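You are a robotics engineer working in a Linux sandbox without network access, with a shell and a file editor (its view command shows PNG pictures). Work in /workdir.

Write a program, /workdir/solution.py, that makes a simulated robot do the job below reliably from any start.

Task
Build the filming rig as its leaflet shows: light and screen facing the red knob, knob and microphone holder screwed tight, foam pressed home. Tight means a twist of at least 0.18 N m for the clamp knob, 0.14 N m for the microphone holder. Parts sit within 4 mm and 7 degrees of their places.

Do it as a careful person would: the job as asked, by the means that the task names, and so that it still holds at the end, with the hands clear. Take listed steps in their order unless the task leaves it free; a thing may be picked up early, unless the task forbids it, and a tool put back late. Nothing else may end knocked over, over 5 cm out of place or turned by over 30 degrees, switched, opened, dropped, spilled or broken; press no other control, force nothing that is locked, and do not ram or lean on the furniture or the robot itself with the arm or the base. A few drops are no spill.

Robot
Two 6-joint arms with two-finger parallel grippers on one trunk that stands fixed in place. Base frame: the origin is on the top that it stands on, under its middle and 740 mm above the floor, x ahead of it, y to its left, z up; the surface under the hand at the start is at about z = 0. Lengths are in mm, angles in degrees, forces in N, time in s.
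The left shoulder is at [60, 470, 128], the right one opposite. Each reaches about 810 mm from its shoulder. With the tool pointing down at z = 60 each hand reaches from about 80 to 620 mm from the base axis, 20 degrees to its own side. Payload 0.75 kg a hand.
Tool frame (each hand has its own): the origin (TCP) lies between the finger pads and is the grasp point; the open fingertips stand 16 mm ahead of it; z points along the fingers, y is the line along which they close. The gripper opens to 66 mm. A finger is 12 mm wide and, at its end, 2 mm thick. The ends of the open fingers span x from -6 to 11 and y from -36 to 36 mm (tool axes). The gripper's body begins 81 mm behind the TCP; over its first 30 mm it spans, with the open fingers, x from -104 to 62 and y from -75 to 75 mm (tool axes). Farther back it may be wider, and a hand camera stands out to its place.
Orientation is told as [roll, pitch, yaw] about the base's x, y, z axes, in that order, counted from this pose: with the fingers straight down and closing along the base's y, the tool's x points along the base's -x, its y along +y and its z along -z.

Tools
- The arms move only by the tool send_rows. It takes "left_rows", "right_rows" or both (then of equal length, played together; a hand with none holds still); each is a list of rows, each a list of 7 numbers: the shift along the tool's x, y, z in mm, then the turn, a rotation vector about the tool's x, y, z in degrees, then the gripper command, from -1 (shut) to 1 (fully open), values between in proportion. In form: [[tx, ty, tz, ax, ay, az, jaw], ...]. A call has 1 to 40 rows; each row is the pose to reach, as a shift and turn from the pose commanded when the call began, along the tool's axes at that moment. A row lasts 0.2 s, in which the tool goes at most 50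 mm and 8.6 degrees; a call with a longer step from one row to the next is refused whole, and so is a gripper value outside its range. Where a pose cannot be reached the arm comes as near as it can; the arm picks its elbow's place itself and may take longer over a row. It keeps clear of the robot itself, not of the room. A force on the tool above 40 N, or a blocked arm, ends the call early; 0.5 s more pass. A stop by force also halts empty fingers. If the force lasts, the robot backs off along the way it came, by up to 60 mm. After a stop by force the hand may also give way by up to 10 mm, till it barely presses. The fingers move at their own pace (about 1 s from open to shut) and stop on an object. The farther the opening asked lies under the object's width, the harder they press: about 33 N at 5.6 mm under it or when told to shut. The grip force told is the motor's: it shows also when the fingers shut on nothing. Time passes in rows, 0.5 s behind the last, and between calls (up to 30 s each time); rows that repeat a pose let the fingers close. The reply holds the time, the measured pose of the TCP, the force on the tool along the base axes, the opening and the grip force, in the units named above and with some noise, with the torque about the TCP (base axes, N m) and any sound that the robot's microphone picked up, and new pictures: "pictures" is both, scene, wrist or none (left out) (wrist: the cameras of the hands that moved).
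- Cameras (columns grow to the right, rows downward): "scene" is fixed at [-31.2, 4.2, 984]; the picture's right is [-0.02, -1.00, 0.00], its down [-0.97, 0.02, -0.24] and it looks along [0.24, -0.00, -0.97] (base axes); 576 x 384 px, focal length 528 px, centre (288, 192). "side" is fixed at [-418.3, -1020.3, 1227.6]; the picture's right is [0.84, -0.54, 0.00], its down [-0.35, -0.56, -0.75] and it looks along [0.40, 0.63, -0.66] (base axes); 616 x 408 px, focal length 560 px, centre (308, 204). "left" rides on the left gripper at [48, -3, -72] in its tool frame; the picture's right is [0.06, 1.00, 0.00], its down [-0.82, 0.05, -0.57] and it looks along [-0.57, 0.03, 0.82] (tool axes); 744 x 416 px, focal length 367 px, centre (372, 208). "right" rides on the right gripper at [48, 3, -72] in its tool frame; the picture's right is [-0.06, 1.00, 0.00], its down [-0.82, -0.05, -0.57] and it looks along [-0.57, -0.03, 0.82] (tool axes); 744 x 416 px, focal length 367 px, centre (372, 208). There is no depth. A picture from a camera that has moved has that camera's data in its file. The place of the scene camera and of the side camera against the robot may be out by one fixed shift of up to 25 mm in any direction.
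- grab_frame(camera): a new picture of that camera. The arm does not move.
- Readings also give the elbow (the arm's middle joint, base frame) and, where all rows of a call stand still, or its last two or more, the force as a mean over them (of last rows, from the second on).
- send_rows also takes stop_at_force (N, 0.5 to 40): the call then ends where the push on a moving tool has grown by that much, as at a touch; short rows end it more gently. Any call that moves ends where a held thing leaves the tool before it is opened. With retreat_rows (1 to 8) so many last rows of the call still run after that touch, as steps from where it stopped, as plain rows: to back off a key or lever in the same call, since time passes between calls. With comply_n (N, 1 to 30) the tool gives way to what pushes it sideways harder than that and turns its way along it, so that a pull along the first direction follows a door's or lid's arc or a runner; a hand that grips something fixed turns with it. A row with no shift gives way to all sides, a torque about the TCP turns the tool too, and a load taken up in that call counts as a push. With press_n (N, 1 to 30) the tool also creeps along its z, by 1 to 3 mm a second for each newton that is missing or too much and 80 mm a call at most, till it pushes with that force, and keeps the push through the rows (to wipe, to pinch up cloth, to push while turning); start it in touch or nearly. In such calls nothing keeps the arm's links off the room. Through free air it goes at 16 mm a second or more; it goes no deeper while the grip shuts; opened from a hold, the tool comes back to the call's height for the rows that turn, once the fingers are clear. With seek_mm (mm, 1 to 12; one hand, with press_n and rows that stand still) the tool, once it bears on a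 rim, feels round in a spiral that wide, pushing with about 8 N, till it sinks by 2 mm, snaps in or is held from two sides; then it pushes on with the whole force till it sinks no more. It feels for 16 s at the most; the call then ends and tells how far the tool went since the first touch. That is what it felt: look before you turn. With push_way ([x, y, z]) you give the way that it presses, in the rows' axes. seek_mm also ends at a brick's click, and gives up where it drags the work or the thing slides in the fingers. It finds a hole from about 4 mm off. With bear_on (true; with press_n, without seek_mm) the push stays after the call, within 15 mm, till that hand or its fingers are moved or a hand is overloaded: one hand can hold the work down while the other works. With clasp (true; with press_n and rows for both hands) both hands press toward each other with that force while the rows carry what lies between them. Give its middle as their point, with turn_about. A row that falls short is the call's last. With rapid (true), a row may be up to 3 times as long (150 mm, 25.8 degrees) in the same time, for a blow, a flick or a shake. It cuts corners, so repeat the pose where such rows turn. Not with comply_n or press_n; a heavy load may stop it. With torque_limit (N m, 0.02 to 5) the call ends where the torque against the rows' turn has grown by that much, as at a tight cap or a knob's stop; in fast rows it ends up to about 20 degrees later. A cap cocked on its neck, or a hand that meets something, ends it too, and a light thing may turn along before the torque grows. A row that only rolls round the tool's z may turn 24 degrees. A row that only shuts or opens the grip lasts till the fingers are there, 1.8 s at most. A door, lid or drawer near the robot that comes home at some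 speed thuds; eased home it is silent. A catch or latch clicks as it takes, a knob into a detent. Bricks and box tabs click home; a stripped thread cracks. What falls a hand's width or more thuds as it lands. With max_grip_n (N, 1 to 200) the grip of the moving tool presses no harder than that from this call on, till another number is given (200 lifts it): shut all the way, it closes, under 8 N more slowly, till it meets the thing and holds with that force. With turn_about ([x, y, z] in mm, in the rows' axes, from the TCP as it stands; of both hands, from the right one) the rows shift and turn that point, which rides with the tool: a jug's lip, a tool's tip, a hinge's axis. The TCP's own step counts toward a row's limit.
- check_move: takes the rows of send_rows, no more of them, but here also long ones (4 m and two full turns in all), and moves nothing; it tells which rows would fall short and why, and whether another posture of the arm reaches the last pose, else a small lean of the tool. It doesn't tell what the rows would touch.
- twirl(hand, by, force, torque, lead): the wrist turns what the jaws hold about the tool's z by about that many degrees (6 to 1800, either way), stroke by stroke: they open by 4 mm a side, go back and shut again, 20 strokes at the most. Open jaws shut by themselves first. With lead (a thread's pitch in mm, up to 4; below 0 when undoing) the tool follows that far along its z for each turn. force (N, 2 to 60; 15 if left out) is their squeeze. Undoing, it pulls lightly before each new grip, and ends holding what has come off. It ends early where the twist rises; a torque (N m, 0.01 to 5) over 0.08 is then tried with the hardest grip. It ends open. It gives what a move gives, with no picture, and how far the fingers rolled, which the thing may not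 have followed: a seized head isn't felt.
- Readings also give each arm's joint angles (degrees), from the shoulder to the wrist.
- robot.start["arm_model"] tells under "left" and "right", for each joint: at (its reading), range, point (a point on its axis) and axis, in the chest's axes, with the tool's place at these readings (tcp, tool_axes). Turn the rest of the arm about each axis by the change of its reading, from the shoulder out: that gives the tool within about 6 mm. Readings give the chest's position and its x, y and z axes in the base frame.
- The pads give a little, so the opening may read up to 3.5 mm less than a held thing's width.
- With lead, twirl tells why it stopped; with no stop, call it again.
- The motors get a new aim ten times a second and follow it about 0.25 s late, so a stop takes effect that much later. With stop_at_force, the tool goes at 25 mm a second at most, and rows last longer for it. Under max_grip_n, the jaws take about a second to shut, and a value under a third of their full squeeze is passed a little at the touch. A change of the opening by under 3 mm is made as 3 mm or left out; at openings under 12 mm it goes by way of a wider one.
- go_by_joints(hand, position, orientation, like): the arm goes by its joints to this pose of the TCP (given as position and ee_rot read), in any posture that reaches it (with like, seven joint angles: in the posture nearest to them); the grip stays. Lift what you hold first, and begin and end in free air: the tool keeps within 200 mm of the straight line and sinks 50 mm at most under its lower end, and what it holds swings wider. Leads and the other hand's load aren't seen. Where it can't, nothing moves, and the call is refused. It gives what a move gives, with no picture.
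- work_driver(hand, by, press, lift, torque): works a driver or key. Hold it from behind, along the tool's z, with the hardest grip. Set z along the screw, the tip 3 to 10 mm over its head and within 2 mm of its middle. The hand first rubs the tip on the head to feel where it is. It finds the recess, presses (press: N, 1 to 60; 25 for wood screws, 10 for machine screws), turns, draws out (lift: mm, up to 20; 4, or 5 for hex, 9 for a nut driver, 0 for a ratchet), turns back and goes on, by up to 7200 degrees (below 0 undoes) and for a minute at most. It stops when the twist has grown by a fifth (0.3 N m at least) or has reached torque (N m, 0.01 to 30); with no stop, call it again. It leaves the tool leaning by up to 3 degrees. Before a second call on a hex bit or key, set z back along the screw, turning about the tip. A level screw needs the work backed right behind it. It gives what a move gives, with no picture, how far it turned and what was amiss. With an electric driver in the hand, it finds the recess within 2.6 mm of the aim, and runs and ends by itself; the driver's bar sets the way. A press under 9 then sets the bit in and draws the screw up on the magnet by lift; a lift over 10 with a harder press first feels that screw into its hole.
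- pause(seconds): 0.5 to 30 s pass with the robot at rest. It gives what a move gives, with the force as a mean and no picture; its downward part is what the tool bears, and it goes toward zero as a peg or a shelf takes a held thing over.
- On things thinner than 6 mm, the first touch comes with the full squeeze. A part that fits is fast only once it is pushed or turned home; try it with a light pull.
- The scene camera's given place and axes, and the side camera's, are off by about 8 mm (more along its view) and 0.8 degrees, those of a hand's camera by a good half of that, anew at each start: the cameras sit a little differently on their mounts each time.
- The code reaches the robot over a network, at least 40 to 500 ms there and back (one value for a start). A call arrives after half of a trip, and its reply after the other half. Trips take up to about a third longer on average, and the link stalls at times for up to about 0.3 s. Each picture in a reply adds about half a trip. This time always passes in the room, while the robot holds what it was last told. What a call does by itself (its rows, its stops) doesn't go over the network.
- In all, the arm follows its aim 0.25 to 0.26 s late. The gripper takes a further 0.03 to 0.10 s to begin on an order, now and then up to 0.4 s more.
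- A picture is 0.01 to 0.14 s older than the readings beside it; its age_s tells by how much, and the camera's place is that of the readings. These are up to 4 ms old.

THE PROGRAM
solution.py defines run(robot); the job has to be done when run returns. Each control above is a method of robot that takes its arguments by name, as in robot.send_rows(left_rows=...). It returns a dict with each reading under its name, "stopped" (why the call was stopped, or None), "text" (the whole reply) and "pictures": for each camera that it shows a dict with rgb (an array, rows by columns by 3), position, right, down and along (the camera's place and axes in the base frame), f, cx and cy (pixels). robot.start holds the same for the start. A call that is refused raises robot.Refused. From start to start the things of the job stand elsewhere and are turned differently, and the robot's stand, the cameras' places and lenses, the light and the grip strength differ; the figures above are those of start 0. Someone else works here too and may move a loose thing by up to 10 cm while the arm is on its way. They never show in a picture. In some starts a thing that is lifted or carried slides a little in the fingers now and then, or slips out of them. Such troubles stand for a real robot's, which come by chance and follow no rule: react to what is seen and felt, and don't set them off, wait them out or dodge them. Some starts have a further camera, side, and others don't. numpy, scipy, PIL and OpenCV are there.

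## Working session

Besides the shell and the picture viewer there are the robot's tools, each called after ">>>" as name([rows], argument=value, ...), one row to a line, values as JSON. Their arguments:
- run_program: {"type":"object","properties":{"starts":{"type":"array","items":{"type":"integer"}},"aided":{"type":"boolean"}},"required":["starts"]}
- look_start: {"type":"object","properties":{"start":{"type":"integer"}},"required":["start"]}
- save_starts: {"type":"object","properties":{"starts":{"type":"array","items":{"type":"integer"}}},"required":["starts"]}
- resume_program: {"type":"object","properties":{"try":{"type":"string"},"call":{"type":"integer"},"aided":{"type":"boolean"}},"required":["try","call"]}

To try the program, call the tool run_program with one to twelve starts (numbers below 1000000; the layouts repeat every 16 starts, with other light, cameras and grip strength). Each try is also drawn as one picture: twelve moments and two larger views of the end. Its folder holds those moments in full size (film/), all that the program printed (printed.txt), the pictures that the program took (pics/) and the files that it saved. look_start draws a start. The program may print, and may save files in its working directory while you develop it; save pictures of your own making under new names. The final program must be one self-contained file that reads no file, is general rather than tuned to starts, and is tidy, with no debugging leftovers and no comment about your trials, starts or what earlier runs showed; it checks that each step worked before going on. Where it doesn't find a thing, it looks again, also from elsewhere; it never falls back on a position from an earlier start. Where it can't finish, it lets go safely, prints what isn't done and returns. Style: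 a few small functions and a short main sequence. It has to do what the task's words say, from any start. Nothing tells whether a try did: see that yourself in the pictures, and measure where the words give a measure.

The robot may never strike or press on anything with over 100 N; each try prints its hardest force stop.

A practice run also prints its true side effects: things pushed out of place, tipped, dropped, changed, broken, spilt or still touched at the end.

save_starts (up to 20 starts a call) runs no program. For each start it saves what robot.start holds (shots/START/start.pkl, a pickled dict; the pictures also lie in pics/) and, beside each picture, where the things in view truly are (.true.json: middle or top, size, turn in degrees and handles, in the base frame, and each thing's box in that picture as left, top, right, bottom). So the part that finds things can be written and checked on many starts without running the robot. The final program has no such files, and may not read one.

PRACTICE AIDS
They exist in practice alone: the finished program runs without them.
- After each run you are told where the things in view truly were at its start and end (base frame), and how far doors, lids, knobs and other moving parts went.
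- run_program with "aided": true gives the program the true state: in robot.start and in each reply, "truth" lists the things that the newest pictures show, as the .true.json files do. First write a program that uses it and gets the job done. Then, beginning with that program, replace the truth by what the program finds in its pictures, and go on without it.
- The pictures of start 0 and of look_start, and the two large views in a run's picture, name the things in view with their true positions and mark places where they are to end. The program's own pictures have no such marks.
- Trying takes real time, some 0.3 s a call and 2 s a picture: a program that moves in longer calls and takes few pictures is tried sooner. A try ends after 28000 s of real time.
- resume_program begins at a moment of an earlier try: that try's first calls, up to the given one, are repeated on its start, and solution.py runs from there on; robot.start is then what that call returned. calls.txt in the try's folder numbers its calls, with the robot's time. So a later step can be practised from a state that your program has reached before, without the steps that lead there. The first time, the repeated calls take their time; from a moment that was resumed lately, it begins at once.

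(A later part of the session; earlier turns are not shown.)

```bash
cd /workdir; cat src/b_models.py src/e_find.py
```

```text
# ---------------------------------------------------------------- the things and the robot's body

def square(half, x=0, y=0):
    return (x - half, x + half), (y - half, y + half)


DECK, HUB = 16, 98 * Z
SOLIDS = {
    "base": [Box((-125, 125), (-80, 80), (0.7, DECK), 3.5),
             Box(*square(12.4, -30, 48), (DECK, 44.1), wall=2.5),
             Placed(Round([(3, DECK), (3, 34)]), shift(-30, -52, 0)),
             Placed(Round([(3, DECK), (3, 26)]), shift(92, 0, 0)),
             Faint((-59, -56), (-55, 5), (DECK, 18.9)),
             Faint((-4, -1), (-55, 5), (DECK, 18.9))],
    "board": [Box(*square(95), (0, 12), 2),
              Box(*square(14, 50, -65), (12, 34)),
              Box((-40, 40), (5.2, 13), (12, 27)),
              Box((-40, 40), (-13, -5.2), (12, 27)),
              Box(*square(8, 0, 65), (12, 40)),
              Placed(Round([(14.5, 12), (14.5, 34)], [(14.5, 12), (14.5, 34), (10.5, 34)]), shift(-45, -62, 0))],
    "leaflet": [Box((-210, 210), (0, 3), (0, 305), 1)],
    "cradle": [Box((-25, 25), (-16.5, 61.7), (0, 6)),
               Box((-25, 25), (41.5, 44.5), (5, 20)),
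               Box((-24.8, 24.8), (43, 46.5), (5, 18)),
               Box((-25, 25), (58.7, 61.7), (5, 34)),
               Box((-24.8, 24.8), (56.7, 60), (5, 32)),
               Round([(3.55, 0), (3.55, 6)])],
    "knob": [Round([(8.8, 0), (8.8, 15)]),
             Round([(13.5, 15), (13.5, 26)], [(13.5, 15), (13.5, 26), (3, 26)])],
    "holder": [Round([(11.75, 0), (11.75, 41.3)], [(11.75, 0), (3, 0)]),
               Round([(14.5, 41.3), (14.5, 64)], [(14.5, 41.3), (14.5, 64), (10.5, 62.5)], 10.9)],
    "post": [Box(*square(7.8), (0, 95))],
    "ring": [Placed(Round([(72.5, -10), (72.5, 10)], [(r, y) for r in (72.5, 49.6) for y in (-10, -6, 10)], 49.6),
                    shift(HUB) @ turn(X * -90)),
             Box(*square(11.9), (0, 28))],
    "phone": [Box((-72, 72), (-4.5, 4.5), (0, 70), 3.3)],
    "microphone": [Round([(10, 0), (10, 58.5)], [(10, 0)]),
                   Round([(17, 58.5), (17, 61.5)]),
                   Round([(13, 61.5), (13, 76)], [(13, 61.5)]),
                   Dome(13, 76, 89)],
    "foam": [Round([(21, 0), (21, 25.5)], [(21, 0)]), Dome(21, 25.5, 42)],
}

ROUND_PARTS = ("knob", "holder", "microphone", "foam")

# A part's place on base or board, what takes it, and how far above that place it first meets it and rests unfastened.
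Seat = collections.namedtuple("Seat", "pose host entry rest")
SEATS = {
    "cradle": Seat(shift(-30, -52, DECK), "base", 18, 0),
    "knob": Seat(shift(-30, -52, DECK + 6), "base", 12, 6),
    "holder": Seat(shift(92, 0, DECK), "base", 10, 4),
    "post": Seat(shift(-30, 48, DECK), "base", 28.3, 0),
    "ring": Seat(shift(-30, 48, DECK + 73), "post", 22, 0),
    "phone": Seat(shift(-30, -0.4, DECK + 6), "cradle", 28, 0),
    "microphone": Seat(shift(92, 0, DECK + 40), "holder", 24, 0),
    "foam": Seat(shift(92, 0, DECK + 102), "microphone", 27, 4),
}
STORED = {
    "post": Seat(shift(50, -65, 12), "board", 22, 0),
    "ring": Seat(shift(0, 65, 18), "board", 22, 0),
    "phone": Seat(shift(0, 0, 12), "board", 15, 0),
}
TIGHT = {"knob": 0.18, "holder": 0.14}

# The ways a thing may rest, usual ones first: its tilt as a rotation vector, and the turn after which it looks alike.
RESTS = {
    "base": [(0 * X, 360)],
    "board": [(0 * X, 360)],
    "leaflet": [(-30.3 * X, 360)],
    "cradle": [(0 * X, 360), (-90 * X, 360), (90 * Y, 360), (-90 * Y, 360), (159 * X, 360)],
    "knob": [(0 * X, 1), (180 * Y, 1), (72.6 * Y, 360), (90 * Y, 360)],
    "holder": [(86 * Y, 360), (0 * X, 1), (180 * Y, 1)],
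    "post": [(90 * Y, 180), (0 * X, 90)],
    "ring": [(90 * X, 360), (-90 * X, 360), (0 * X, 360)],
    "phone": [(90 * X, 180)],
    "microphone": [(0 * X, 1), (83.3 * Y, 360)],
    "foam": [(0 * X, 1), (90 * Y, 360)],
}

# Colours against the table's, as ranges of log(red / green), log(blue / green) and log(brightness).
METAL, BLACK = ((-0.25, -0.04), (0.06, 0.35), (-0.9, 1)), ((-0.4, 0.3), (-0.4, 0.45), (-4, -0.9))
MIRRORED = ((-0.2, 0.05), (-0.08, 0.2), (-1.2, -0.35))
COLOURS = {
    "base": [((-0.22, -0.07), (0.15, 0.32), (-1, -0.03))],
    "board": [((0.08, 0.32), (-0.27, 0.06), (-1.2, -0.1))],
    "leaflet": [((-0.2, -0.04), (0.05, 0.21), (-0.7, 0.4))],
    "cradle": [((-0.18, -0.02), (0.05, 0.25), (-0.15, 1))],
    "knob": [((0.4, 2), (-0.3, 0.3), (-2, 0.3))],
    "holder": [METAL, MIRRORED],
    "post": [METAL, MIRRORED],
    "ring": [METAL, BLACK],
    "phone": [((0.14, 0.4), (0.15, 0.4), (-0.8, 0.5)), METAL, BLACK],
    "microphone": [METAL, BLACK],
    "foam": [((-1.2, -0.3), (0.4, 1.2), (-2, 0.3))],
}

WIDEST = 66.0
FINGER = np.array([[8.6, 0, 15.4], [-1.2, 0, 15.5], [8.6, 1.85, 15.4], [-1.2, 1.85, 15.5],
                   [19, 5.1, -36], [-19.8, 5.1, -36], [19, 24.5, -36], [-19.8, 24.5, -36]])
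KNUCKLE = np.array(list(itertools.product((-25, 25), (5, 28), (-38, -81))), float)
FINGER_BALLS = np.vstack([rod(a, b, 0.5, 11) for a, b in zip(FINGER[:4], FINGER[4:])]
                         + [rod((x, 16, -44), (x, 16, -60), 12.5, 2) for x in (-13, 13)])
HAND_BALLS = np.vstack([rod((x, -64, -82), (x, 64, -82), 13, 9) for x in (-15, 15)]
                       + [rod((-5, 0, -112), (0, 0, -200), 33, 4), rod((36, 0, -80), (53, 0, -79), 10, 2)]
                       + [rod((-88, y, -105), (-62, y, -115), 21, 2) for y in (-9, 9)])
STAND = np.vstack([rod((0, 0, 5), (0, 0, 20), 58, 2), rod((0, 0, 70), (-110, 0, 620), 36, 20)]
                  + [rod((60, y, -30), (60, y, 30), r, n) for y in (-470, 470) for r, n in ((115, 1), (85, 2))])


def finger_solids(gap):
    solids = []
    for side in (1, -1):
        c, knuckle = [(corners + Y * gap / 2) * [1, side, 1] for corners in (FINGER, KNUCKLE)]
        solids += [Hull(c, [(c[0], c[1]), (c[1], c[5]), (c[2], 0.2 * c[2] + 0.8 * c[6])]), Hull(knuckle)]
    return solids


OPEN_FINGERS = finger_solids(WIDEST)


def finger_balls(gap):
    return np.vstack([(FINGER_BALLS + [0, gap / 2, 0, 0]) * [1, side, 1, 1] for side in (1, -1)])


# ---------------------------------------------------------------- finding things anywhere on the table

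CELL = 6
CELLS = np.stack(np.meshgrid(np.arange(-160, 740, CELL), np.arange(-620, 620, CELL), [0.0], indexing="ij"), -1)[:, :, 0]
MIDFIELD = CELLS[36:104:4, 30:-30:4].reshape(-1, 3)


def ground(scene, points, apart=()):
    """The height of what lies under points: the table, the base or the board."""
    height = np.zeros(points.shape[:-1])
    for thing in scene.base, scene.board:
        if thing.parent and thing not in apart:
            plate = thing.solids[0]
            height[np.all(np.abs(apply(inv(thing.pose()), points)[..., :2]) < plate.high[:2], -1)] = plate.high[2]
    return height


def room_round(things, points):
    """How far points are from the nearest of the things, up to 90 mm."""
    least = np.full(len(points), 90.0)
    for thing in things:
        local = apply(inv(thing.pose()), points)
        near = norm(local - thing.middle, axis=1) < thing.radius + 80
        for solid in thing.solids if near.any() else ():
            least[near] = np.minimum(least[near], solid.distance(local[near]))
    return least


def resting(thing, tilt):
    """The pose of a thing that rests with this tilt, its middle over the origin."""
    T = turn(tilt)
    return shift(*-apply(T, thing.middle)[:2], -apply(T, thing.skin)[:, 2].min()) @ T


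class Clue:
    """What one picture tells about where a thing is."""

    def __init__(self, scene, picture, thing):
        self.picture, self.back = picture, inv(picture.pose())
        self.blockers = scene.blockers(picture, *thing.family())
        bare = apply(self.back, MIDFIELD)
        bare = bare[in_sight(picture, bare, self.blockers)]
        wood = picture.rgb[picture.pixels(picture.project(bare))] if len(bare) > 20 else picture.rgb.reshape(-1, 3)
        warmth = wood[:, 0] / (wood[:, 2] + 20)
        wood = np.median(wood[warmth >= np.percentile(warmth, 30)], 0)
        c = np.log(cv2.GaussianBlur(picture.rgb, (0, 0), 0.8) / wood + 0.04)
        self.tint = np.dstack([c[..., 0] - c[..., 1], c[..., 2] - c[..., 1], c.mean(2)])
        self.alike = self.coloured(thing.name)

    def coloured(self, name):
        return np.any([cv2.inRange(self.tint, *np.transpose(box).astype(float)) for box in COLOURS[name]], 0)

    def shows(self, points):
        return in_sight(self.picture, apply(self.back, points), self.blockers)

    def matches(self, points):
        points = apply(self.back, points)
        return self.alike[self.picture.pixels(self.picture.project(points))] & self.picture.holds(points)

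    def rate(self, solids, T, moves, slack):
        """How well edges and colours suit solids at pose T after each of the moves, and how much that counts."""
        picture, scale = self.picture, self.picture.f / norm(apply(self.back, T[:3, 3]))
        edge = outline(picture, solids, self.back @ T, self.blockers, 5)
        if len(edge[0]) < 8:
            return np.zeros(len(moves)), 0.0
        points, ways, out = edge[:, ::len(edge[0]) // 120 + 1] @ T[:3, :3].T
        points = points + T[:3, 3] + moves[:, None]
        normals = picture.normals(apply(self.back, points[len(moves) // 2]), ways @ self.back[:3, :3].T)
        edges = picture.closeness(picture.project(apply(self.back, points)), normals, 2.5 + slack * scale).mean(1)
        rim = out.any(1)
        step = out[rim] * (2.5 / scale + slack)
        colour = self.matches(points[:, rim] - step) * (1 - 0.7 * self.matches(points[:, rim] + step))
        return edges * (0.3 + 0.7 * np.sqrt(colour.sum(1) / (rim.sum() + 1))), np.sqrt(len(edge[0]))


def likely_spots(scene, thing, clues, rest):
    """The places where a blob of the thing's colour and size shows in most pictures, the best first."""
    size = np.ptp(apply(rest, thing.skin), axis=0)
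    floor = CELLS + ground(scene, CELLS, [thing])[..., None] * Z * (thing.radius < 120)
    cells = floor + Z * np.median(apply(rest, thing.skin)[:, 2])
    matches = np.array([clue.matches(cells) for clue in clues])
    open_to = matches.sum(0) >= min(2, 1 + len(clues) // 8)
    open_to[open_to] = Balls(STAND).distance(cells[open_to]) > 8
    if scene.things["leaflet"].parent and thing.name != "leaflet":
        behind = apply(inv(scene.things["leaflet"].pose()), cells)
        open_to &= (behind[..., 1] < -12) | (np.abs(behind[..., 0]) > 222) & (behind[..., 1] < 150)
    open_to[open_to] = room_round(set(scene.known()) - set(thing.family()), cells[open_to]) > 2
    shown = np.array([clue.shows(cells[open_to]) for clue in clues])
    share = np.zeros(open_to.shape)
    share[open_to] = ((matches[:, open_to] & shown).sum(0) / (shown.sum(0) + 0.12 * len(clues))) ** 2
    blur = np.sqrt(size[0] * size[1]) / 3.5 / CELL
    blob = cv2.GaussianBlur(share, (0, 0), blur) - 2 * cv2.GaussianBlur(share, (0, 0), 3 * blur)
    peaks = (blob == cv2.dilate(blob, np.ones((2 * int(1.5 * blur) + 3,) * 2))) & (blob > max(0.15 * blob.max(), 0.01))
    return floor[peaks][np.argsort(-blob[peaks])[:6]]


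def search(scene, thing, pictures, rests, seats):
    """The pose of a thing, lying free or near one of some seats, that suits the pictures best, and its rating."""
    clues, back = [Clue(scene, picture, thing) for picture in pictures], inv(thing.pose())
    solids = [Placed(solid, back @ kin.pose()) for kin in thing.family() for solid in kin.solids]
    others = set(scene.known()) - set(thing.family())
    grid = np.array(list(itertools.product(range(-5, 6), range(-5, 6), [0]))) / 5

    def rated(views, rest, spot, yaw, span):
        ratings, counts = zip(*[clue.rate(solids, shift(spot) @ turn(Z * yaw) @ rest, grid * span, span / 5)
                                for clue in views])
        rating = np.array(counts) @ ratings / (sum(counts) + 2)
        return rating.max(), spot + grid[rating.argmax()] * span, yaw

    best = 0.0, np.eye(4)
    for seat in seats:
        at = 0 * X
        for span in 0.4 * thing.radius, 0.13 * thing.radius, 3:
            rating, at, _ = rated(clues, seat, at, 0, span)
        log("    seat", thing.name, seat[:3, 3], at, rating)  # DEV
        best = max(best, (rating * (abs(at @ seat[:3, 1]) < 5), shift(at) @ seat), key=first)
    for tilt, period in rests:
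        rest = resting(thing, tilt)
        for spot in likely_spots(scene, thing, clues, rest):
            probes = apply(shift(spot) @ rest, thing.skin[::4])
            views = sorted(clues, key=lambda c: -c.shows(probes).mean() * c.picture.f / norm(apply(c.back, spot)))[:5]
            span, step = 0.4 * thing.radius + 8, 15
            tries = [rated(views[:3], rest, spot, yaw, span) for yaw in range(0, period, step)]
            for keep in (3, 2, 2):
                span, step = max(span / 3, 3), step / 2.5
                tries = [max((rated(views, rest, at, yaw + k * step, span) for k in ((-1, 0, 1) if period > 1 else [0])),
                             key=first) for _, at, yaw in sorted(tries, key=first)[-keep:]]
            rating, at, yaw = max(tries, key=first)
            rating *= room_round(others, apply(shift(at) @ turn(Z * yaw) @ rest, thing.skin)).min() > -4
            log("    spot", thing.name, tilt, at, yaw, rating)  # DEV
            best = max(best, (rating, shift(at) @ turn(Z * yaw) @ rest), key=first)
            if rating > 0.55:
                break
    return best
```

```bash
cd /workdir; cat src/d_belief.py
```

```text
# ---------------------------------------------------------------- what is known about where things are

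class Belief:
    """A Kalman filter over a tree of frames: error holds a correction on trial, cov its covariance."""

    def __init__(self):
        self.frames, self.error, self.cov = [], np.zeros(0), np.zeros((0, 0))

    def add(self, frame, spread):
        self.frames.append(frame)
        self.error, self.cov = np.pad(self.error, (0, 6)), np.pad(self.cov, (0, 6))
        self.cov[-6:, -6:] = np.diag(np.square(spread))
        return slice(len(self.error) - 6, len(self.error))

    def accept(self):
        for frame in self.frames:
            frame.accept()
        self.error[:] = 0

    def save(self):
        return self.cov.copy(), [dict(vars(frame)) for frame in self.frames]

    def restore(self, saved):
        self.cov = saved[0].copy()
        for frame, state in zip(self.frames, saved[1]):
            vars(frame).update(state)


class Frame:
    """A pose relative to a parent frame, with six error terms in the filter."""

    def __init__(self, belief, parent, local, spread=(0,) * 6):
        self.belief, self.parent, self.local = belief, parent, local
        self.terms = belief.add(self, spread)

    def step(self):
        return self.local @ twist(self.belief.error[self.terms])

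    def accept(self):
        self.local = self.step()

    def own_effect(self):
        return np.eye(6)

    def pose(self):
        return self.parent.pose() @ self.step() if self.parent else self.step()

    def family(self):
        """Itself and all that rides on it."""
        return [self] + [kin for frame in self.belief.frames if frame.parent is self for kin in frame.family()]

    def effect(self):
        """How each error term of the filter moves this frame, in its own axes."""
        A = adjoint(inv(self.step())) @ self.parent.effect() if self.parent else np.zeros((6, len(self.belief.error)))
        A[:, self.terms] = self.own_effect()
        return A

    def effect_against(self, other):
        return self.effect() - adjoint(inv(self.pose()) @ other.pose()) @ other.effect()

    def loosen(self, spread, about=None):
        """Adds doubt along and round the axes of a pose (by default its own)."""
        B = (np.eye(6) if about is None else adjoint(inv(self.pose()) @ about)) * spread
        self.belief.cov[self.terms, self.terms] += B @ B.T

    def attach(self, parent):
        """From now on it rides with another frame."""
        F = np.eye(len(self.belief.error))
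        F[self.terms] = self.effect_against(parent)
        self.belief.cov = F @ self.belief.cov @ F.T
        self.parent, self.local = parent, inv(parent.pose()) @ self.pose()

    def rebase(self, T):
        """Moves the frame's axes by T while the thing itself stays."""
        F = np.eye(len(self.belief.error))
        F[self.terms, self.terms] = adjoint(inv(T))
        self.local, self.belief.cov = self.local @ T, F @ self.belief.cov @ F.T

    def put(self, parent, local, spread, about=None):
        """Forgets what was known of it and starts anew."""
        self.parent, self.local = parent, local
        self.belief.cov[self.terms], self.belief.cov[:, self.terms] = 0, 0
        self.loosen(spread, about)

    def tell(self, rows, misses, spread):
        """Takes in that this frame's twist in its parent, times rows, equals misses."""
        cov = self.belief.cov
        A = np.zeros((len(rows), len(cov)))
        A[:, self.terms] = rows
        gain = cov @ A.T @ np.linalg.inv(A @ cov @ A.T + np.diag(np.square(spread)))
        self.belief.error[:] = gain @ misses
        self.belief.cov = cov - gain @ A @ cov
        self.belief.accept()


class Thing(Frame):
    """A part of the rig or another thing on the table; without a parent, its place isn't known."""

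    def __init__(self, belief, name):
        super().__init__(belief, None, np.eye(4))
        self.name, self.fast = name, False
        self.skin = np.vstack([points for solid in self.solids for eye in ([900, 0, 0], [0, 900, 0], [40, 40, 900])
                               for points, _, _ in solid.edges(np.array(eye, float), 12)])
        self.skin = np.unique(self.skin.round(1), axis=0)
        self.middle = (self.skin.min(0) + self.skin.max(0)) / 2
        self.radius = norm(self.skin - self.middle, axis=1).max() + 5

    @property
    def solids(self):
        """Its shape; the foam is as thin as the fingers press it."""
        if self.name != "foam" or not isinstance(self.parent, Hand):
            return SOLIDS[self.name]
        squash, closing = np.clip((41.4 - self.parent.arm.gap) / 42, 0, 0.5), self.local[1] * [1, 1, 0, 0]
        return [Placed(solid, np.eye(4) - squash * np.outer(closing, closing)) for solid in SOLIDS[self.name]]

    def centre(self):
        return apply(self.pose(), self.middle)


class Camera(Frame):
    def __init__(self, name, *frame):
        super().__init__(*frame)
        self.name = name


class Hand(Frame):
    """The true tool frame of an arm: its error terms are the offsets of the joints' readings."""

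    def __init__(self, table, arm):
        self.arm, self.name, self.offsets, self.seen_at = arm, arm.name, np.zeros(6), arm.q
        mount = Frame(table.belief, table, arm.shoulder, (6, 6, 1.5, 0.1, 0.1, 0))
        super().__init__(table.belief, mount, None, (0.8, 0.6, 0.6, 2, 1.8, 1.8))
        eye = shift(48, -3 * SIDE[arm.name], -72) @ turn(Z * (90 - 3.44 * SIDE[arm.name])) @ turn(X * -35.1)
        self.camera = Camera(arm.name, table.belief, self, eye, (3, 3, 7, 0.3, 0.3, 0.3))

    @property
    def solids(self):
        return finger_solids(self.arm.gap)

    def step(self):
        return forward(self.arm.q + self.offsets + self.belief.error[self.terms])[0]

    def accept(self):
        self.offsets = self.offsets + self.belief.error[self.terms]

    def own_effect(self):
        q = self.arm.q + self.offsets
        return untwist(inv(forward(q)[0]) @ forward(q + 0.01 * np.eye(6))[0]).T / 0.01

    def age(self):
        """The offsets wander a little as the posture changes."""
        self.loosen(np.array([1, 1, 1, 2, 2, 2]) * 0.004 * np.sqrt(np.abs(self.arm.q - self.seen_at).max()))
        self.seen_at = self.arm.q

    def pose_at(self, q):
        return self.parent.pose() @ forward(q + self.offsets)[0]

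    def joints_for(self, T):
        return backward(inv(self.parent.pose()) @ T) - self.offsets

    def balls(self, q, gap):
        """Centres (for each set of joint angles) and radii of the balls that make up fingers, hand and arm."""
        T, elbow = forward(np.atleast_2d(q) + self.offsets)
        own = np.vstack([finger_balls(gap), HAND_BALLS])
        wrist, share = T[:, :3, 3] - TOOL * T[:, :3, 2], np.linspace(0.15, 1, 7)[:, None]
        centres = np.hstack([apply(T, own[:, :3]), wrist[:, None] + share * (elbow - wrist)[:, None],
                             share[2:] * elbow[:, None]])
        return apply(self.parent.pose(), centres), np.r_[own[:, 3], np.full(12, 36)]

    def body(self, q=None, gap=None):
        centres, radii = self.balls(self.arm.q if q is None else q, self.arm.gap if gap is None else gap)
        return Balls(np.c_[centres[0], radii])


# ---------------------------------------------------------------- fitting outlines to pictures

WAYS, MATCH = 8, 0.5


class Picture:
    """A picture and its edges; robot lists the parts of the robot that may hide something in it."""

    def __init__(self, shot, camera, q):
        self.camera, self.q, self.robot = camera, q, []
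        self.f, self.middle = shot["f"], np.array([shot["cx"], shot["cy"]]) - 0.5
        self.rgb = shot["rgb"].astype(np.float32)
        self.size = np.array(self.rgb.shape[1::-1])

    def pose(self):
        """Where the camera was, by all that is known now."""
        return self.camera.pose() if self.q is None else self.camera.parent.pose_at(self.q) @ self.camera.local

    def project(self, points):
        return points[..., :2] / np.maximum(points[..., 2:], 1) * self.f + self.middle

    def holds(self, points, border=4):
        uv = self.project(points)
        return (points[..., 2] > 20) & np.all((uv > border) & (uv < self.size - 1 - border), -1)

    def normals(self, points, ways):
        return unit(self.project(points + 0.1 * ways) - self.project(points))[..., ::-1] * [1, -1]

    def pixels(self, uv):
        at = np.clip(uv + 0.5, 0, self.size - 1).astype(int)
        return at[..., 1], at[..., 0]

    def sample(self, uv):
        uv = uv.astype(np.float32)
        return cv2.remap(self.rgb, uv[..., 0], uv[..., 1], cv2.INTER_LINEAR, borderMode=cv2.BORDER_REPLICATE)

    def nearest_edges(self, uv, normals, reach):
        """Along each normal, the offset of the likeliest edge and how clear it is (0 to 1)."""
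        s = np.arange(-reach - 1, reach + 1.1, 0.5)
        line = uv[:, None] + normals[:, None] * s[:, None]
        profile = sum(self.sample(line + k * normals[:, None, ::-1] * [1, -1]) for k in (-1.5, 0, 1.5)) / 3
        slope = norm(profile[:, 2:] - profile[:, :-2], axis=2)
        before, here, after, s = slope[:, :-2], slope[:, 1:-1], slope[:, 2:], s[2:-2]
        strength = here / (0.03 * norm(profile[:, 2:-2], axis=2) + 2)
        peak = (here >= before) & (here > after) & (strength > 0.6)
        best = np.arange(len(uv)), (peak * np.minimum(strength, 4) ** 1.5 * np.exp(-2 * (s / reach) ** 2)).argmax(1)
        offset = s + 0.25 * (before - after) / np.minimum(before - 2 * here + after, -1e-6)
        return offset[best] * peak[best], np.minimum(strength[best] / 1.6, 1) * peak[best]

    def edge_distances(self):
        """For faint and for clear edges, and for each direction, every pixel's distance to such an edge."""
        smooth = np.log(cv2.GaussianBlur(self.rgb, (0, 0), 0.9) + 38)
        gx, gy = [(cv2.Sobel(smooth, -1, k, 1 - k) * 1000).astype(np.int16) for k in (1, 0)]
        doubled = ((gx + 1j * gy) ** 2).sum(2)
        way = np.angle(doubled) / (2 * np.pi) * WAYS
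        maps = np.empty((WAYS,) + way.shape + (2,), np.uint8)
        for level, least in enumerate((130, 350)):
            edges = cv2.Canny(gx, gy, 0.7 * least, least, L2gradient=True) > 0
            for k in range(WAYS):
                others = ~(edges & (np.abs(wrap(way - k, WAYS)) < 0.95))
                maps[k, ..., level] = np.minimum(cv2.distanceTransform(others.astype(np.uint8), cv2.DIST_L2, 3) + 0.4, 255)
        return maps

    def closeness(self, uv, normals, slack):
        """How near (0 to 1) each pixel lies to an edge of the same direction."""
        way = np.round(heading(normals) / 180 * WAYS).astype(int) % WAYS
        return np.clip(1.15 - self.edge_distances[(way, *self.pixels(uv))] / np.float32(slack), 0, 1).mean(-1)


def in_sight(picture, points, blockers):
    """Which points (camera axes) show. Each blocker is: solids, their pose, a margin and a radius round that pose."""
    seen, rays = picture.holds(points), unit(points)
    for solids, pose, margin, radius in blockers:
        near = pose[:3, 3] @ pose[:3, 3] - (rays @ pose[:3, 3]) ** 2 < radius ** 2
        back = inv(pose)
        for solid in solids:
            open_to = near & seen
            if open_to.any():
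                seen[open_to] = ~solid.hides(apply(back, points[open_to]), back[:3, 3], margin)
    return seen


def outline(picture, solids, T, blockers, spacing=4.0):
    """The edge points of solids at pose T (camera axes) that are in sight: places, directions and ways out."""
    eye = inv(T)[:3, 3]
    pieces = [piece for solid in solids
              for piece in solid.edges(eye, max(norm(eye - solid.middle), 60) / picture.f * 0.7 * spacing)]
    edge = np.stack([np.vstack(column) for column in zip(*pieces)])
    gaps = norm(np.diff(picture.project(apply(T, edge[0])), axis=0, prepend=0), axis=1)
    edge = edge[:, np.diff(np.cumsum(np.minimum(gaps, spacing)) // (0.85 * spacing), prepend=0) > 0]
    return edge[:, in_sight(picture, apply(T, edge[0]), [(solids, T, -0.15, np.inf), *blockers])]


def pixel_rates(picture, T, points):
    """How the points' pixels move as the frame T that carries them is twisted."""
    p = apply(T, points)
    by_place = np.concatenate([np.zeros((len(p), 2, 2)) + np.eye(2), -p[:, :2, None] / p[:, 2:, None]], 2)
    by_shift = by_place * (picture.f / p[:, 2:, None]) @ T[:3, :3]
    return np.concatenate([by_shift, np.radians(np.cross(points[:, None], by_shift))], 2)


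def edge_rates(picture, T, edge):
    """The same for the points of an outline, across their edges."""
    normals = picture.normals(apply(T, edge[0]), edge[1] @ T[:3, :3].T)
    return np.einsum("ni,nij->nj", normals, pixel_rates(picture, T, edge[0]))


def leverage(J):
    """Weights that let the few edge points which tell of some movement count against the many that don't."""
    H = J.T @ J
    return np.sqrt((J @ np.linalg.inv(H + 4 * np.trace(H[:3, :3]) / len(J) * np.eye(6)) * J).sum(1))


def rough_twist(picture, T, edge, doubt):
    """Searches the doubt about a pose for the twist that lays the outline best on the picture's edges."""
    total = np.cumsum(leverage(edge_rates(picture, T, edge)))
    points, ways, _ = edge[:, np.searchsorted(total, np.linspace(0, total[-1], min(len(total), 160)))]
    sizes, axes = np.linalg.eigh(doubt)
    root = axes * np.sqrt(np.maximum(sizes, 0))
    rates = pixel_rates(picture, T, points).reshape(-1, 6) @ root
    _, spreads, modes = np.linalg.svd(rates / np.sqrt(len(points)), full_matrices=False)
    uv, normals = picture.project(apply(T, points)), picture.normals(apply(T, points), ways @ T[:3, :3].T)
    best, width = np.zeros((1, 6)), 1.5 * spreads[0]
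    while width > 1.5:
        tries = best[random.integers(len(best), size=1500)]
        tries = np.vstack([best, tries + random.normal(size=tries.shape) * np.minimum(width / (spreads + 1e-6), 1.3)
                           * (spreads > 0.15 * width)])
        width /= 2
        moved = uv + (tries @ modes @ rates.T).reshape(len(tries), -1, 2)
        score = picture.closeness(moved, normals, max(0.8 * width, 2.5)).mean(1)
        best = tries[np.argsort(0.004 * (tries ** 2).sum(1) - score)[:40]]
    return root @ (best[0] @ modes)


def fit(picture, thing, solids, blockers, least=MATCH):
    """Lays the outline of a thing's solids on a picture; if at least that share lies on edges, it tells the filter.

    Returns the share, or None where too little of the thing is in sight.
    """
    belief, camera = thing.belief, picture.camera
    T = inv(camera.pose()) @ thing.pose()
    edge = outline(picture, solids, T, blockers)
    if len(edge[0]) < 14:
        return None
    A = thing.effect_against(camera)
    doubt = A @ belief.cov @ A.T
    floor = np.diag(np.square([0.06 + 0.0006 * norm(T[:3, 3])] * 3 + [0.06] * 3))
    ray = inv(T)[:3, 3] - edge[0].mean(0)
    floor[:3, :3] += np.outer(ray, ray) * 0.04 / (np.cross(edge[0], unit(ray)).var(0).sum() + 25)
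    shows = np.array([1, 1, 1, 1, 1, thing.name not in ROUND_PARTS])
    rough = rough_twist(picture, T, edge, doubt * np.outer(shows, shows))
    belief.error[:] = belief.cov @ A.T @ np.linalg.solve(doubt + floor, rough)
    leeway, zoom = np.zeros(6), np.clip(picture.f / norm(ray) / 2.2, 1, 2)
    for reach in (5, 4, 3, 2, 2):
        A = thing.effect_against(camera)
        doubt, moved = A @ belief.cov @ A.T + floor, A @ belief.error + leeway
        T = inv(camera.pose()) @ thing.pose() @ twist(leeway)
        if reach == 3 or (reach == 5 and rough.any()):
            edge = outline(picture, solids, T, blockers)
            if len(edge[0]) < 14:
                belief.error[:] = 0
                return None
        points = apply(T, edge[0])
        normals = picture.normals(points, edge[1] @ T[:3, :3].T)
        offsets, clear = picture.nearest_edges(picture.project(points), normals, round(reach * zoom))
        J, left = edge_rates(picture, T, edge), offsets
        for _ in range(4):
            weight = clear / (1 + (3 * left / reach / zoom) ** 2) ** 2 * min(1.0, 12 / np.sqrt(len(J)))
            H = J.T @ (J * weight[:, None])
            pull = np.linalg.solve(np.eye(6) + H @ doubt, J.T @ (weight * offsets) + H @ moved)
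            left = offsets - J @ (doubt @ pull - moved)
        belief.error[:], leeway = belief.cov @ A.T @ pull, floor @ pull
    share = np.average(clear * (np.abs(left) < 1.2 * zoom), weights=(0.4 + 0.6 * edge[2].any(1)) * leverage(J))
    surprise = pull @ doubt @ pull
    note(picture, thing, points, clear * (np.abs(left) < 1.2 * zoom), share, surprise)  # DEV
    share -= max(surprise - 25, 0) / 100
    if share >= least:
        gain = belief.cov @ A.T
        shrink = gain @ np.linalg.solve(np.eye(6) + H @ doubt, H) @ gain.T
        belief.cov = belief.cov - (shrink + shrink.T) / 2
        belief.accept()
    belief.error[:] = 0
    return share


def camera_pose(shot):
    T = shift(shot["position"])
    T[:3, :3] = Rotation.from_matrix(np.transpose([shot["right"], shot["down"], shot["along"]])).as_matrix()
    return T


class Scene:
    """The robot and the things on its table."""

    def __init__(self, robot):
        self.robot, belief = robot, Belief()
        self.table = Frame(belief, None, np.eye(4))
        self.hands = [Hand(self.table, Arm(robot, name)) for name in SIDE]
        self.cameras = [Camera(name, belief, self.table, camera_pose(shot), (14, 14, 18, 0.8, 0.8, 0.8))
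                        for name, shot in robot.start["pictures"].items() if name not in SIDE]
        self.things = {name: Thing(belief, name) for name in SOLIDS}
        self.base, self.board = self.things["base"], self.things["board"]

    def known(self):
        return [frame for frame in self.table.family() if isinstance(frame, Thing)]

    def loads(self, *hands):
        return [thing for thing in self.things.values() if thing.parent in hands]

    def other(self, hand):
        return self.hands[hand is self.hands[0]]

    def jolt(self, by=1.5):
        """After a touch, base and board may have shifted a little."""
        for thing in self.base, self.board:
            thing.loosen((by, by, 0, 0, 0, 0.6 * by))

    def blockers(self, picture, *apart):
        """All that may hide something in a picture."""
        back = inv(picture.pose())
        things = [(thing.solids, back @ thing.pose(), -0.4, thing.radius + norm(thing.middle))
                  for thing in self.known() if thing not in apart]
        return [*picture.robot, ([Balls(STAND)], back, 0.0, np.inf), *things]

    def take(self, camera):
        shot = self.robot.grab_frame(camera=camera.name)["pictures"][camera.name]
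        picture, back = Picture(shot, camera, camera.parent.arm.q if camera.name in SIDE else None), inv(camera.pose())
        for hand in self.hands:
            hand.age()
            picture.robot.append((hand.solids, back @ hand.pose(), 1.0, 110))
            if camera is not hand.camera:
                picture.robot.append(([hand.body()], back, 3.0, np.inf))
        return picture

    def study(self, picture, things=None):
        """Fits things (by default all) to a picture; tells for each one in sight how well it matched."""
        shares = {thing: fit(picture, thing, thing.solids, self.blockers(picture, thing))
                  for thing in (self.known() if things is None else things) if thing.name != "leaflet"}
        return {thing: share for thing, share in shares.items() if share is not None}

    def study_socket(self, picture, ring):
        """The ring may turn about its own axis in the fingers, which nothing but its socket shows."""
        before = ring.belief.save()
        was = ring.pose()  # DEV
        ring.loosen((0, 0, 0, 0, 3, 0), ring.pose() @ shift(HUB))
        if (fit(picture, ring, ring.solids[1:], self.blockers(picture)) or 0) < 0.72:
            ring.belief.restore(before)
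        log("  socket", untwist(inv(was) @ ring.pose())[4])  # DEV

    def measure(self, thing, cameras, spread, about=None):
        """Looks at a thing that may have moved by a spread, or by several times that, and keeps the best fit.

        Tells how well each thing in sight matched, in the picture where it matched best.
        """
        pictures, belief = [self.take(camera) for camera in cameras], thing.belief
        shares = [self.study(picture, [other for other in self.known() if other is not thing]) for picture in pictures]
        before, trials = belief.save(), []
        for scale, ordered in itertools.product((0.4, 1, 3, 7), itertools.permutations(pictures)):
            belief.restore(before)
            thing.loosen(scale * np.array(spread), about)
            own = [self.study(picture, [thing]) for picture in ordered]
            found = [share[thing] for share in own if share]
            trials.append((sum(found) - 0.012 * scale, own, belief.save()))
            if min(found, default=1) > 0.93:
                break
        _, own, after = max(trials, key=first)
        belief.restore(after)
        noted(pictures, thing, trials)  # DEV
        for picture in pictures:
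            if thing.name == "ring" and thing.parent is self.other(picture.camera.parent):
                self.study_socket(picture, thing)
        return {seen: max(share.get(seen, 0) for share in shares + own) for seen in set().union(*shares, *own)}
```

```bash
cd /workdir; cat src/g_grasp.py src/f_plan.py
```

```text
# ---------------------------------------------------------------- choosing grasps

BACK_OFF, LIFT, FOAM_SQUEEZE = 55, 45, 16
Leg = collections.namedtuple("Leg", "hand grasp start end")


@dataclasses.dataclass(eq=False)
class Grasp:
    """The tool's pose on a thing, the width between the fingers, and how unwelcome that hold is."""
    pose: np.ndarray
    width: float
    cost: float


def pinches(point, closing, ways, width, depth, cost=0.0):
    """Grasps that close along one axis on a point, the fingertips reaching depth past it; ways are (way, cost)."""
    for (way, extra), side in itertools.product(ways, (1, -1)):
        T = shift(point)
        T[:3, :3] = np.c_[np.cross(side * closing, way), side * closing, way]
        yield Grasp(T @ shift(-3 * (depth < 15), 0, depth - 15.5), width, cost + extra)


def fan(axis, angles, dear=60.0, middle=-Z):
    """Ways to come in that lean from the middle one; a lean of dear degrees costs 1."""
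    return [(turn(axis * a)[:3, :3] @ middle, abs(a) / dear) for a in angles]


def all_grasps(name):
    leans = range(-90, 91, 15)
    if name == "cradle":
        yield from pinches((0, 59.2, 28), Y, fan(Y, leans), 5, 14)
        yield from pinches((0, 20, 4), X, fan(X, range(-180, 180, 30)), 50, 2, 3)
        yield from pinches((0, -8, 2.75), Z, fan(Z, leans[::2], 90, Y), 5.5, 10, 3)
        for x in (-18, 18):
            yield from pinches((x, 25, 2.75), Z, fan(Z, leans[2:-2:2], 90, -np.sign(x) * X), 5.5, 10, 3)
    if name == "knob":
        yield from pinches(24.5 * Z, Y, fan(Y, [0]), 27, 15.5)
        yield from pinches(20.5 * Z, Y, fan(Y, range(15, 166, 15)), 27, 6, 0.5)
        yield from pinches(6 * Z, Y, fan(Y, range(0, 46, 15), 60, Z), 17.6, 4, 2)
    if name == "holder":
        yield from pinches(54 * Z, Y, fan(Y, [0]), 29, 15.5)
        yield from pinches(51 * Z, Y, fan(Y, range(30, 91, 10), 200), 29, 7, 0.5)
        yield from pinches(14 * Z, Y, fan(Y, range(0, 91, 30), 200, Z), 23.5, 6, 1.5)
    if name == "post":
        yield from pinches(84 * Z, Y, fan(Y, leans[6:]), 16, 12)
        yield from pinches(75 * Z, Y, fan(Y, leans[8:]), 16, 1, 1)
    if name == "ring":
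        for angle in range(-120, 121, 20):
            spoke = turn(Y * angle)[:3, 2]
            point, cost = HUB + 61 * spoke, 2.5 * abs(spoke[0])
            yield from pinches(point, Y, fan(Y, range(-60, 61, 20), 90, -spoke), 20, 9, cost)
            for face in (1, -1):
                yield from pinches(point, spoke, fan(spoke, range(-40, 41, 20), 90, face * Y), 23, 5, cost + 0.6)
    if name == "phone":
        for x in range(-60, 61, 12):
            yield from pinches((x, 0, 60), Y, fan(Y, leans, 150), 9, 12, abs(x) / 25)
    if name == "microphone":
        yield from pinches(70.5 * Z, Y, fan(Y, leans[6:]), 26, 5)
        yield from pinches(50 * Z, Y, fan(Y, (90, 105)), 20, 7)
        yield from pinches(60 * Z, Y, fan(Y, leans[8:11]), 34, 8, 1)
    if name == "foam":
        yield from pinches(19 * Z, Y, fan(Y, leans[6:]), 42, 8)


def stand_off(thing, grasp):
    """How far back from a grasp the fingers can move sideways without touching the thing."""
    fingers = np.vstack([finger_balls(gap)[:, :3] for gap in (0, grasp.width)])
    for back in range(20, 100, 5):
        if min(solid.distance(apply(grasp.pose, fingers - back * Z)).min() for solid in thing.solids) > 8:
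            break
    return back


@functools.cache
def grasps_of(thing):
    """The grasps in which nothing but the fingertips touches the thing, and from which they soon come clear."""
    def fits(grasp):
        fingers = apply(grasp.pose, finger_balls(grasp.width)[:, :3])
        return all((solid.distance(fingers) > finger_balls(0)[:, 3] - 1.2).all()
                   and (solid.distance(apply(grasp.pose, HAND_BALLS[:, :3])) > HAND_BALLS[:, 3] + 7).all()
                   for solid in thing.solids)

    return [grasp for grasp in all_grasps(thing.name) if fits(grasp) and stand_off(thing, grasp) <= BACK_OFF - 10]


def likenesses(thing):
    """The turns that leave a thing looking the same."""
    if thing.name == "post":
        return np.array([turn(Z * a) @ flip for a in (0, 90, 180, 270) for flip in (np.eye(4), shift(95 * Z) @ turn(180 * X))])
    return np.array([turn(Z * a) for a in range(0, 360, 15 if thing.name in ROUND_PARTS else 360)])


def rate_grasp(room, grasp, poses, rise):
    """What a grasp costs on a thing at each of some poses, if the thing is to go straight up or down by rise."""
    T = poses @ grasp.pose
    q = room.hand.joints_for(np.vstack([T, T @ shift(-0.4 * BACK_OFF * Z), T @ shift(-BACK_OFF * Z),
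                                        shift(0.5 * rise * Z) @ T, shift(rise * Z) @ T])).reshape(5, -1, 6)
    spare, costs = spare_range(q).min(0), np.full(len(poses), np.inf)
    fine = (spare > 0) & (np.ptp(q, axis=0).max(1) < 70)
    if fine.any():
        opened = room.clearance(q[:3, fine].reshape(-1, 6), min(grasp.width + 12, WIDEST)).reshape(3, -1)
        free = np.vstack([opened, room.clearance(q[3:, fine].reshape(-1, 6), grasp.width).reshape(2, -1)])
        tight = 5 / np.maximum(free[0], 0.1) + 16 / np.maximum(free[1:].min(0), 0.1)
        costs[fine] = np.where(free.min(0) > 1.5, grasp.cost / 2 + tight + 5 / (spare[fine] + 2), np.inf)
    return costs


def best_holds(scene, thing, pose, rise, choices):
    """For each choice of hand and grasp that will do, the least cost and the likeness of the pose that has it."""
    rooms, alike = {hand: Room(scene, hand, [thing], others=[]) for hand in scene.hands}, pose @ likenesses(thing)
    costs = {(hand, grasp): rate_grasp(rooms[hand], grasp, alike, rise) for hand, grasp in choices}
    return {choice: (row.min(), alike[row.argmin()]) for choice, row in costs.items() if row.min() < np.inf}


def cheapest_leg(starts, ends):
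    legs = [(starts[key][0] + ends[key][0], Leg(*key, starts[key][1], ends[key][1])) for key in starts if key in ends]
    return min(legs, key=first, default=(np.inf, None))


def stopovers(scene, thing, rests):
    """Poses in which a part can be left for a while: in its place on the board, or on free spots of the table."""
    if thing.name in STORED and scene.board.parent:
        yield from (scene.board.pose() @ STORED[thing.name].pose @ turn(Z * yaw) for yaw in (0, 180))
    spots, room = MIDFIELD, Room(scene, scene.hands[0], [thing])
    free = np.minimum(room_round(room.things, spots + 10 * Z), Balls(STAND).distance(spots))
    merit = np.minimum(free, 75) - 0.06 * norm(spots - [290, 0.3 * thing.centre()[1], 0], axis=1)
    for _ in range(3):
        spot = spots[np.where(free > thing.radius, merit, -np.inf).argmax()]
        merit[norm(spots - spot, axis=1) < 110] -= 1000
        for tilt, period in rests:
            yield from (shift(spot) @ turn(Z * yaw) @ resting(thing, tilt) for yaw in range(0, period, 45))


def ways_by_stopover(scene, thing, picks, places):
    """Plans that put the thing down and take it anew."""
    standing = [rest for rest in RESTS[thing.name] if not rest[0].any() and thing.name not in STORED]
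    for pose in stopovers(scene, thing, standing):
        stops = best_holds(scene, thing, pose, LIFT, picks | places)
        (a, out), (b, on) = cheapest_leg(picks, stops), cheapest_leg(stops, places)
        yield a + b + 1, [out, on]


def holds_in_air(hand, holds, poses):
    """The cheapest ways for a hand to hold a thing at one of some poses: cost, grasp and pose."""
    grasps = sorted((grasp for owner, grasp in holds if owner is hand), key=lambda grasp: holds[hand, grasp][0])[:40]
    ways = [(holds[hand, grasp][0] + grasp.cost / 2, grasp, pose) for grasp in grasps for pose in poses]
    if not ways:
        return []
    T = np.array([pose @ grasp.pose for _, grasp, pose in ways])
    spare = np.minimum(*[spare_range(hand.joints_for(T @ shift(-back * Z))) for back in (0, BACK_OFF)])
    return sorted(((cost + 5 / (s + 2), *way) for (cost, *way), s in zip(ways, spare) if s > 3), key=first)[:25]


def ways_by_air(scene, thing, picks, places):
    """Plans that pass the thing from one hand to the other."""
    pairs = []
    for giver, x, yaw, tilt in itertools.product(scene.hands, (240, 330), range(0, 360, 30), (0, 90)):
        poses = shift(x, 0, 330) @ turn(Z * yaw) @ turn(X * tilt) @ shift(-thing.middle) @ likenesses(thing)[::3]
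        sides = holds_in_air(giver, picks, poses), holds_in_air(scene.other(giver), places, poses)
        pairs += [(a[0] + b[0] + 2 + tilt / 60, giver, a[1:], b[1:]) for a, b in itertools.product(*sides)
                  if norm(apply(a[2] @ a[1].pose, -80 * Z) - apply(b[2] @ b[1].pose, -80 * Z)) > 150]
    for cost, giver, (old, given), (new, taken) in sorted(pairs, key=first)[:1500]:
        taker = scene.other(giver)
        q = giver.joints_for(given @ old.pose), taker.joints_for(taken @ new.pose)
        room = Room(scene, taker, [thing], others=[giver.body(q[0], old.width + 12)])
        if (room.clearance(q[1], new.width + 20) > 12 and Room(scene, giver, [thing], []).clearance(q[0]) > 25
                and room.distance(apply(given, thing.skin)).min() > 25):
            yield cost, [Leg(giver, old, picks[giver, old][1], given), Leg(taker, new, taken, places[taker, new][1])]
            return


def present_hold(thing):
    """The hold in which a hand has a thing just now, in the form that best_holds gives."""
    return {(thing.parent, Grasp(inv(thing.local), thing.parent.arm.gap, 0)): (0, thing.pose())}


def plan_legs(scene, thing):
    """How to bring a thing to its seat: in one go, or with a new grasp on the way."""
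    seat, choices = SEATS[thing.name], dict.fromkeys(itertools.product(scene.hands, grasps_of(thing)))
    picks = present_hold(thing) if thing.parent in scene.hands else best_holds(scene, thing, thing.pose(), LIFT, choices)
    places = best_holds(scene, thing, scene.base.pose() @ seat.pose, seat.entry + 20, choices | picks)
    cost, leg = cheapest_leg(picks, places)
    plans = [(cost, [leg])]
    if cost > 5.5:
        plans += ways_by_stopover(scene, thing, picks, places)
    if min(plans, key=first)[0] > 12:
        plans += ways_by_air(scene, thing, picks, places)
    cost, legs = min(plans, key=first)
    log("plan", thing.name, len(picks), len(places), np.array([p[0] for p in plans]).round(1)[:8], cost)  # DEV
    if cost == np.inf:
        raise Setback(f"no hand can bring the {thing.name} to its place")
    return legs


# ---------------------------------------------------------------- keeping clear

class NoWay(Setback):
    """A hand can't get to a posture."""


class Room:
    """All that one hand has to keep clear of. A load is a thing and its pose in the hand."""

    def __init__(self, scene, hand, apart=(), others=None):
        self.hand, things = hand, [thing for thing in scene.known() if thing not in apart]
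        self.load = [apply(thing.local, thing.skin) for thing in things if thing.parent is hand]
        self.things = [thing for thing in things if thing.parent is not hand]
        self.bodies = [scene.other(hand).body()] if others is None else others
        leaflet = scene.things["leaflet"]
        self.wall = leaflet.pose()[0, 3] + 200 if leaflet.parent else 560

    def distance(self, points):
        """How far points are from the table, the wall, the robot's stand and the things."""
        flat = points.reshape(-1, 3)
        each = flat[:, 2], self.wall - flat[:, 0], Balls(STAND).distance(flat), room_round(self.things, flat)
        return np.min(each, 0).reshape(points.shape[:-1])

    def clearance(self, q, gap=None):
        """The free space round arm, hand and load for each set of joint angles."""
        centres, radii = self.hand.balls(q, max(self.hand.arm.gap, self.hand.arm.opening) if gap is None else gap)
        own = norm(centres[:, -16:-12, None] - centres[:, None, -11:-8], axis=3).min((1, 2)) - 50
        for points in self.load:
            centres = np.hstack([centres, apply(self.hand.pose_at(np.atleast_2d(q)), points)])
            radii = np.r_[radii, np.zeros(len(points))]
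        least = self.distance(centres)
        for body in self.bodies:
            least = np.minimum(least, body.distance(centres.reshape(-1, 3)).reshape(least.shape) - 0.5 * radii)
        return np.where(own < 0, own, (least - radii).min(1))

    def passable(self, a, b, margin):
        """Whether the straight way between two postures keeps a margin, which may shrink toward its ends."""
        path = resample([a, b], 18)
        free, gone = self.clearance(path), 3.0 * np.arange(len(path))
        return np.all(free > np.minimum(np.minimum(free[0] + gone, free[-1] + gone[::-1]), margin) - 3.1)

    def route(self, start, goal):
        """Postures that lead from start to goal."""
        for margin, count in ((28, 14), (28, 50), (16, 80)):
            if self.passable(start, goal, margin):
                return [goal]
            sides = []
            for end in (start, goal):
                raised = self.hand.joints_for(np.array([shift(Z * h) @ self.hand.pose_at(end) for h in (50, 100, 170)]))
                stops = raised[random.integers(3, size=count)] + random.normal(size=(count, 6)) * [10, 10, 12, 12, 12, 20]
                stops = np.clip(np.vstack([raised, stops - [0, 8, 0, 0, 0, 0]]), *JOINT_RANGE)
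                sides.append([end] + [q for q in stops[self.clearance(stops) > margin] if self.passable(end, q, margin)])
            pairs = sorted(itertools.product(*sides), key=lambda pair: len(resample([start, *pair, goal], 10)))
            for a, b in pairs[:6 * count]:
                if self.passable(a, b, margin):
                    return [a, b, goal]
        raise NoWay(f"the {self.hand.name} hand has no free way")


def travel(scene, hand, q, opening=None):
    """Takes a hand to a posture by a free way; its fingers may change their opening as it goes."""
    if spare_range(q) < -4:
        raise NoWay(f"the {hand.name} hand can't reach that far")
    hand.arm.opening = hand.arm.opening if opening is None else opening
    hand.arm.follow(Room(scene, hand).route(hand.arm.q, q))


def upright(x, y, z, yaw, lean=0):
    """A tool pose with the fingers down, leaning toward the heading that its camera looks along."""
    return shift(x, y, z) @ turn(Z * yaw) @ turn(Y * (180 - lean))


def parking(hand):
    return hand.joints_for(upright(290, 490 * SIDE[hand.name], 320, -90 * SIDE[hand.name]))


def viewpoints(scene, hand, point, distances, others=None):
    """Free postures from which a hand's camera has a point in the part of its picture that no finger hides."""
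    cameras = np.array([shift(point) @ turn(Z * yaw) @ turn(X * (slope + 90)) @ turn(Z * roll) @ shift(0, 0, -distance)
                        @ turn(X * -12) for yaw in range(0, 360, 20) for slope in (25, 40, 55, 70)
                        for roll in (0, 180) for distance in distances])
    q = hand.joints_for(cameras @ inv(hand.camera.local))
    q = q[spare_range(q) > 0]
    return q[Room(scene, hand, others=others).clearance(q) > 35] if len(q) else q
```

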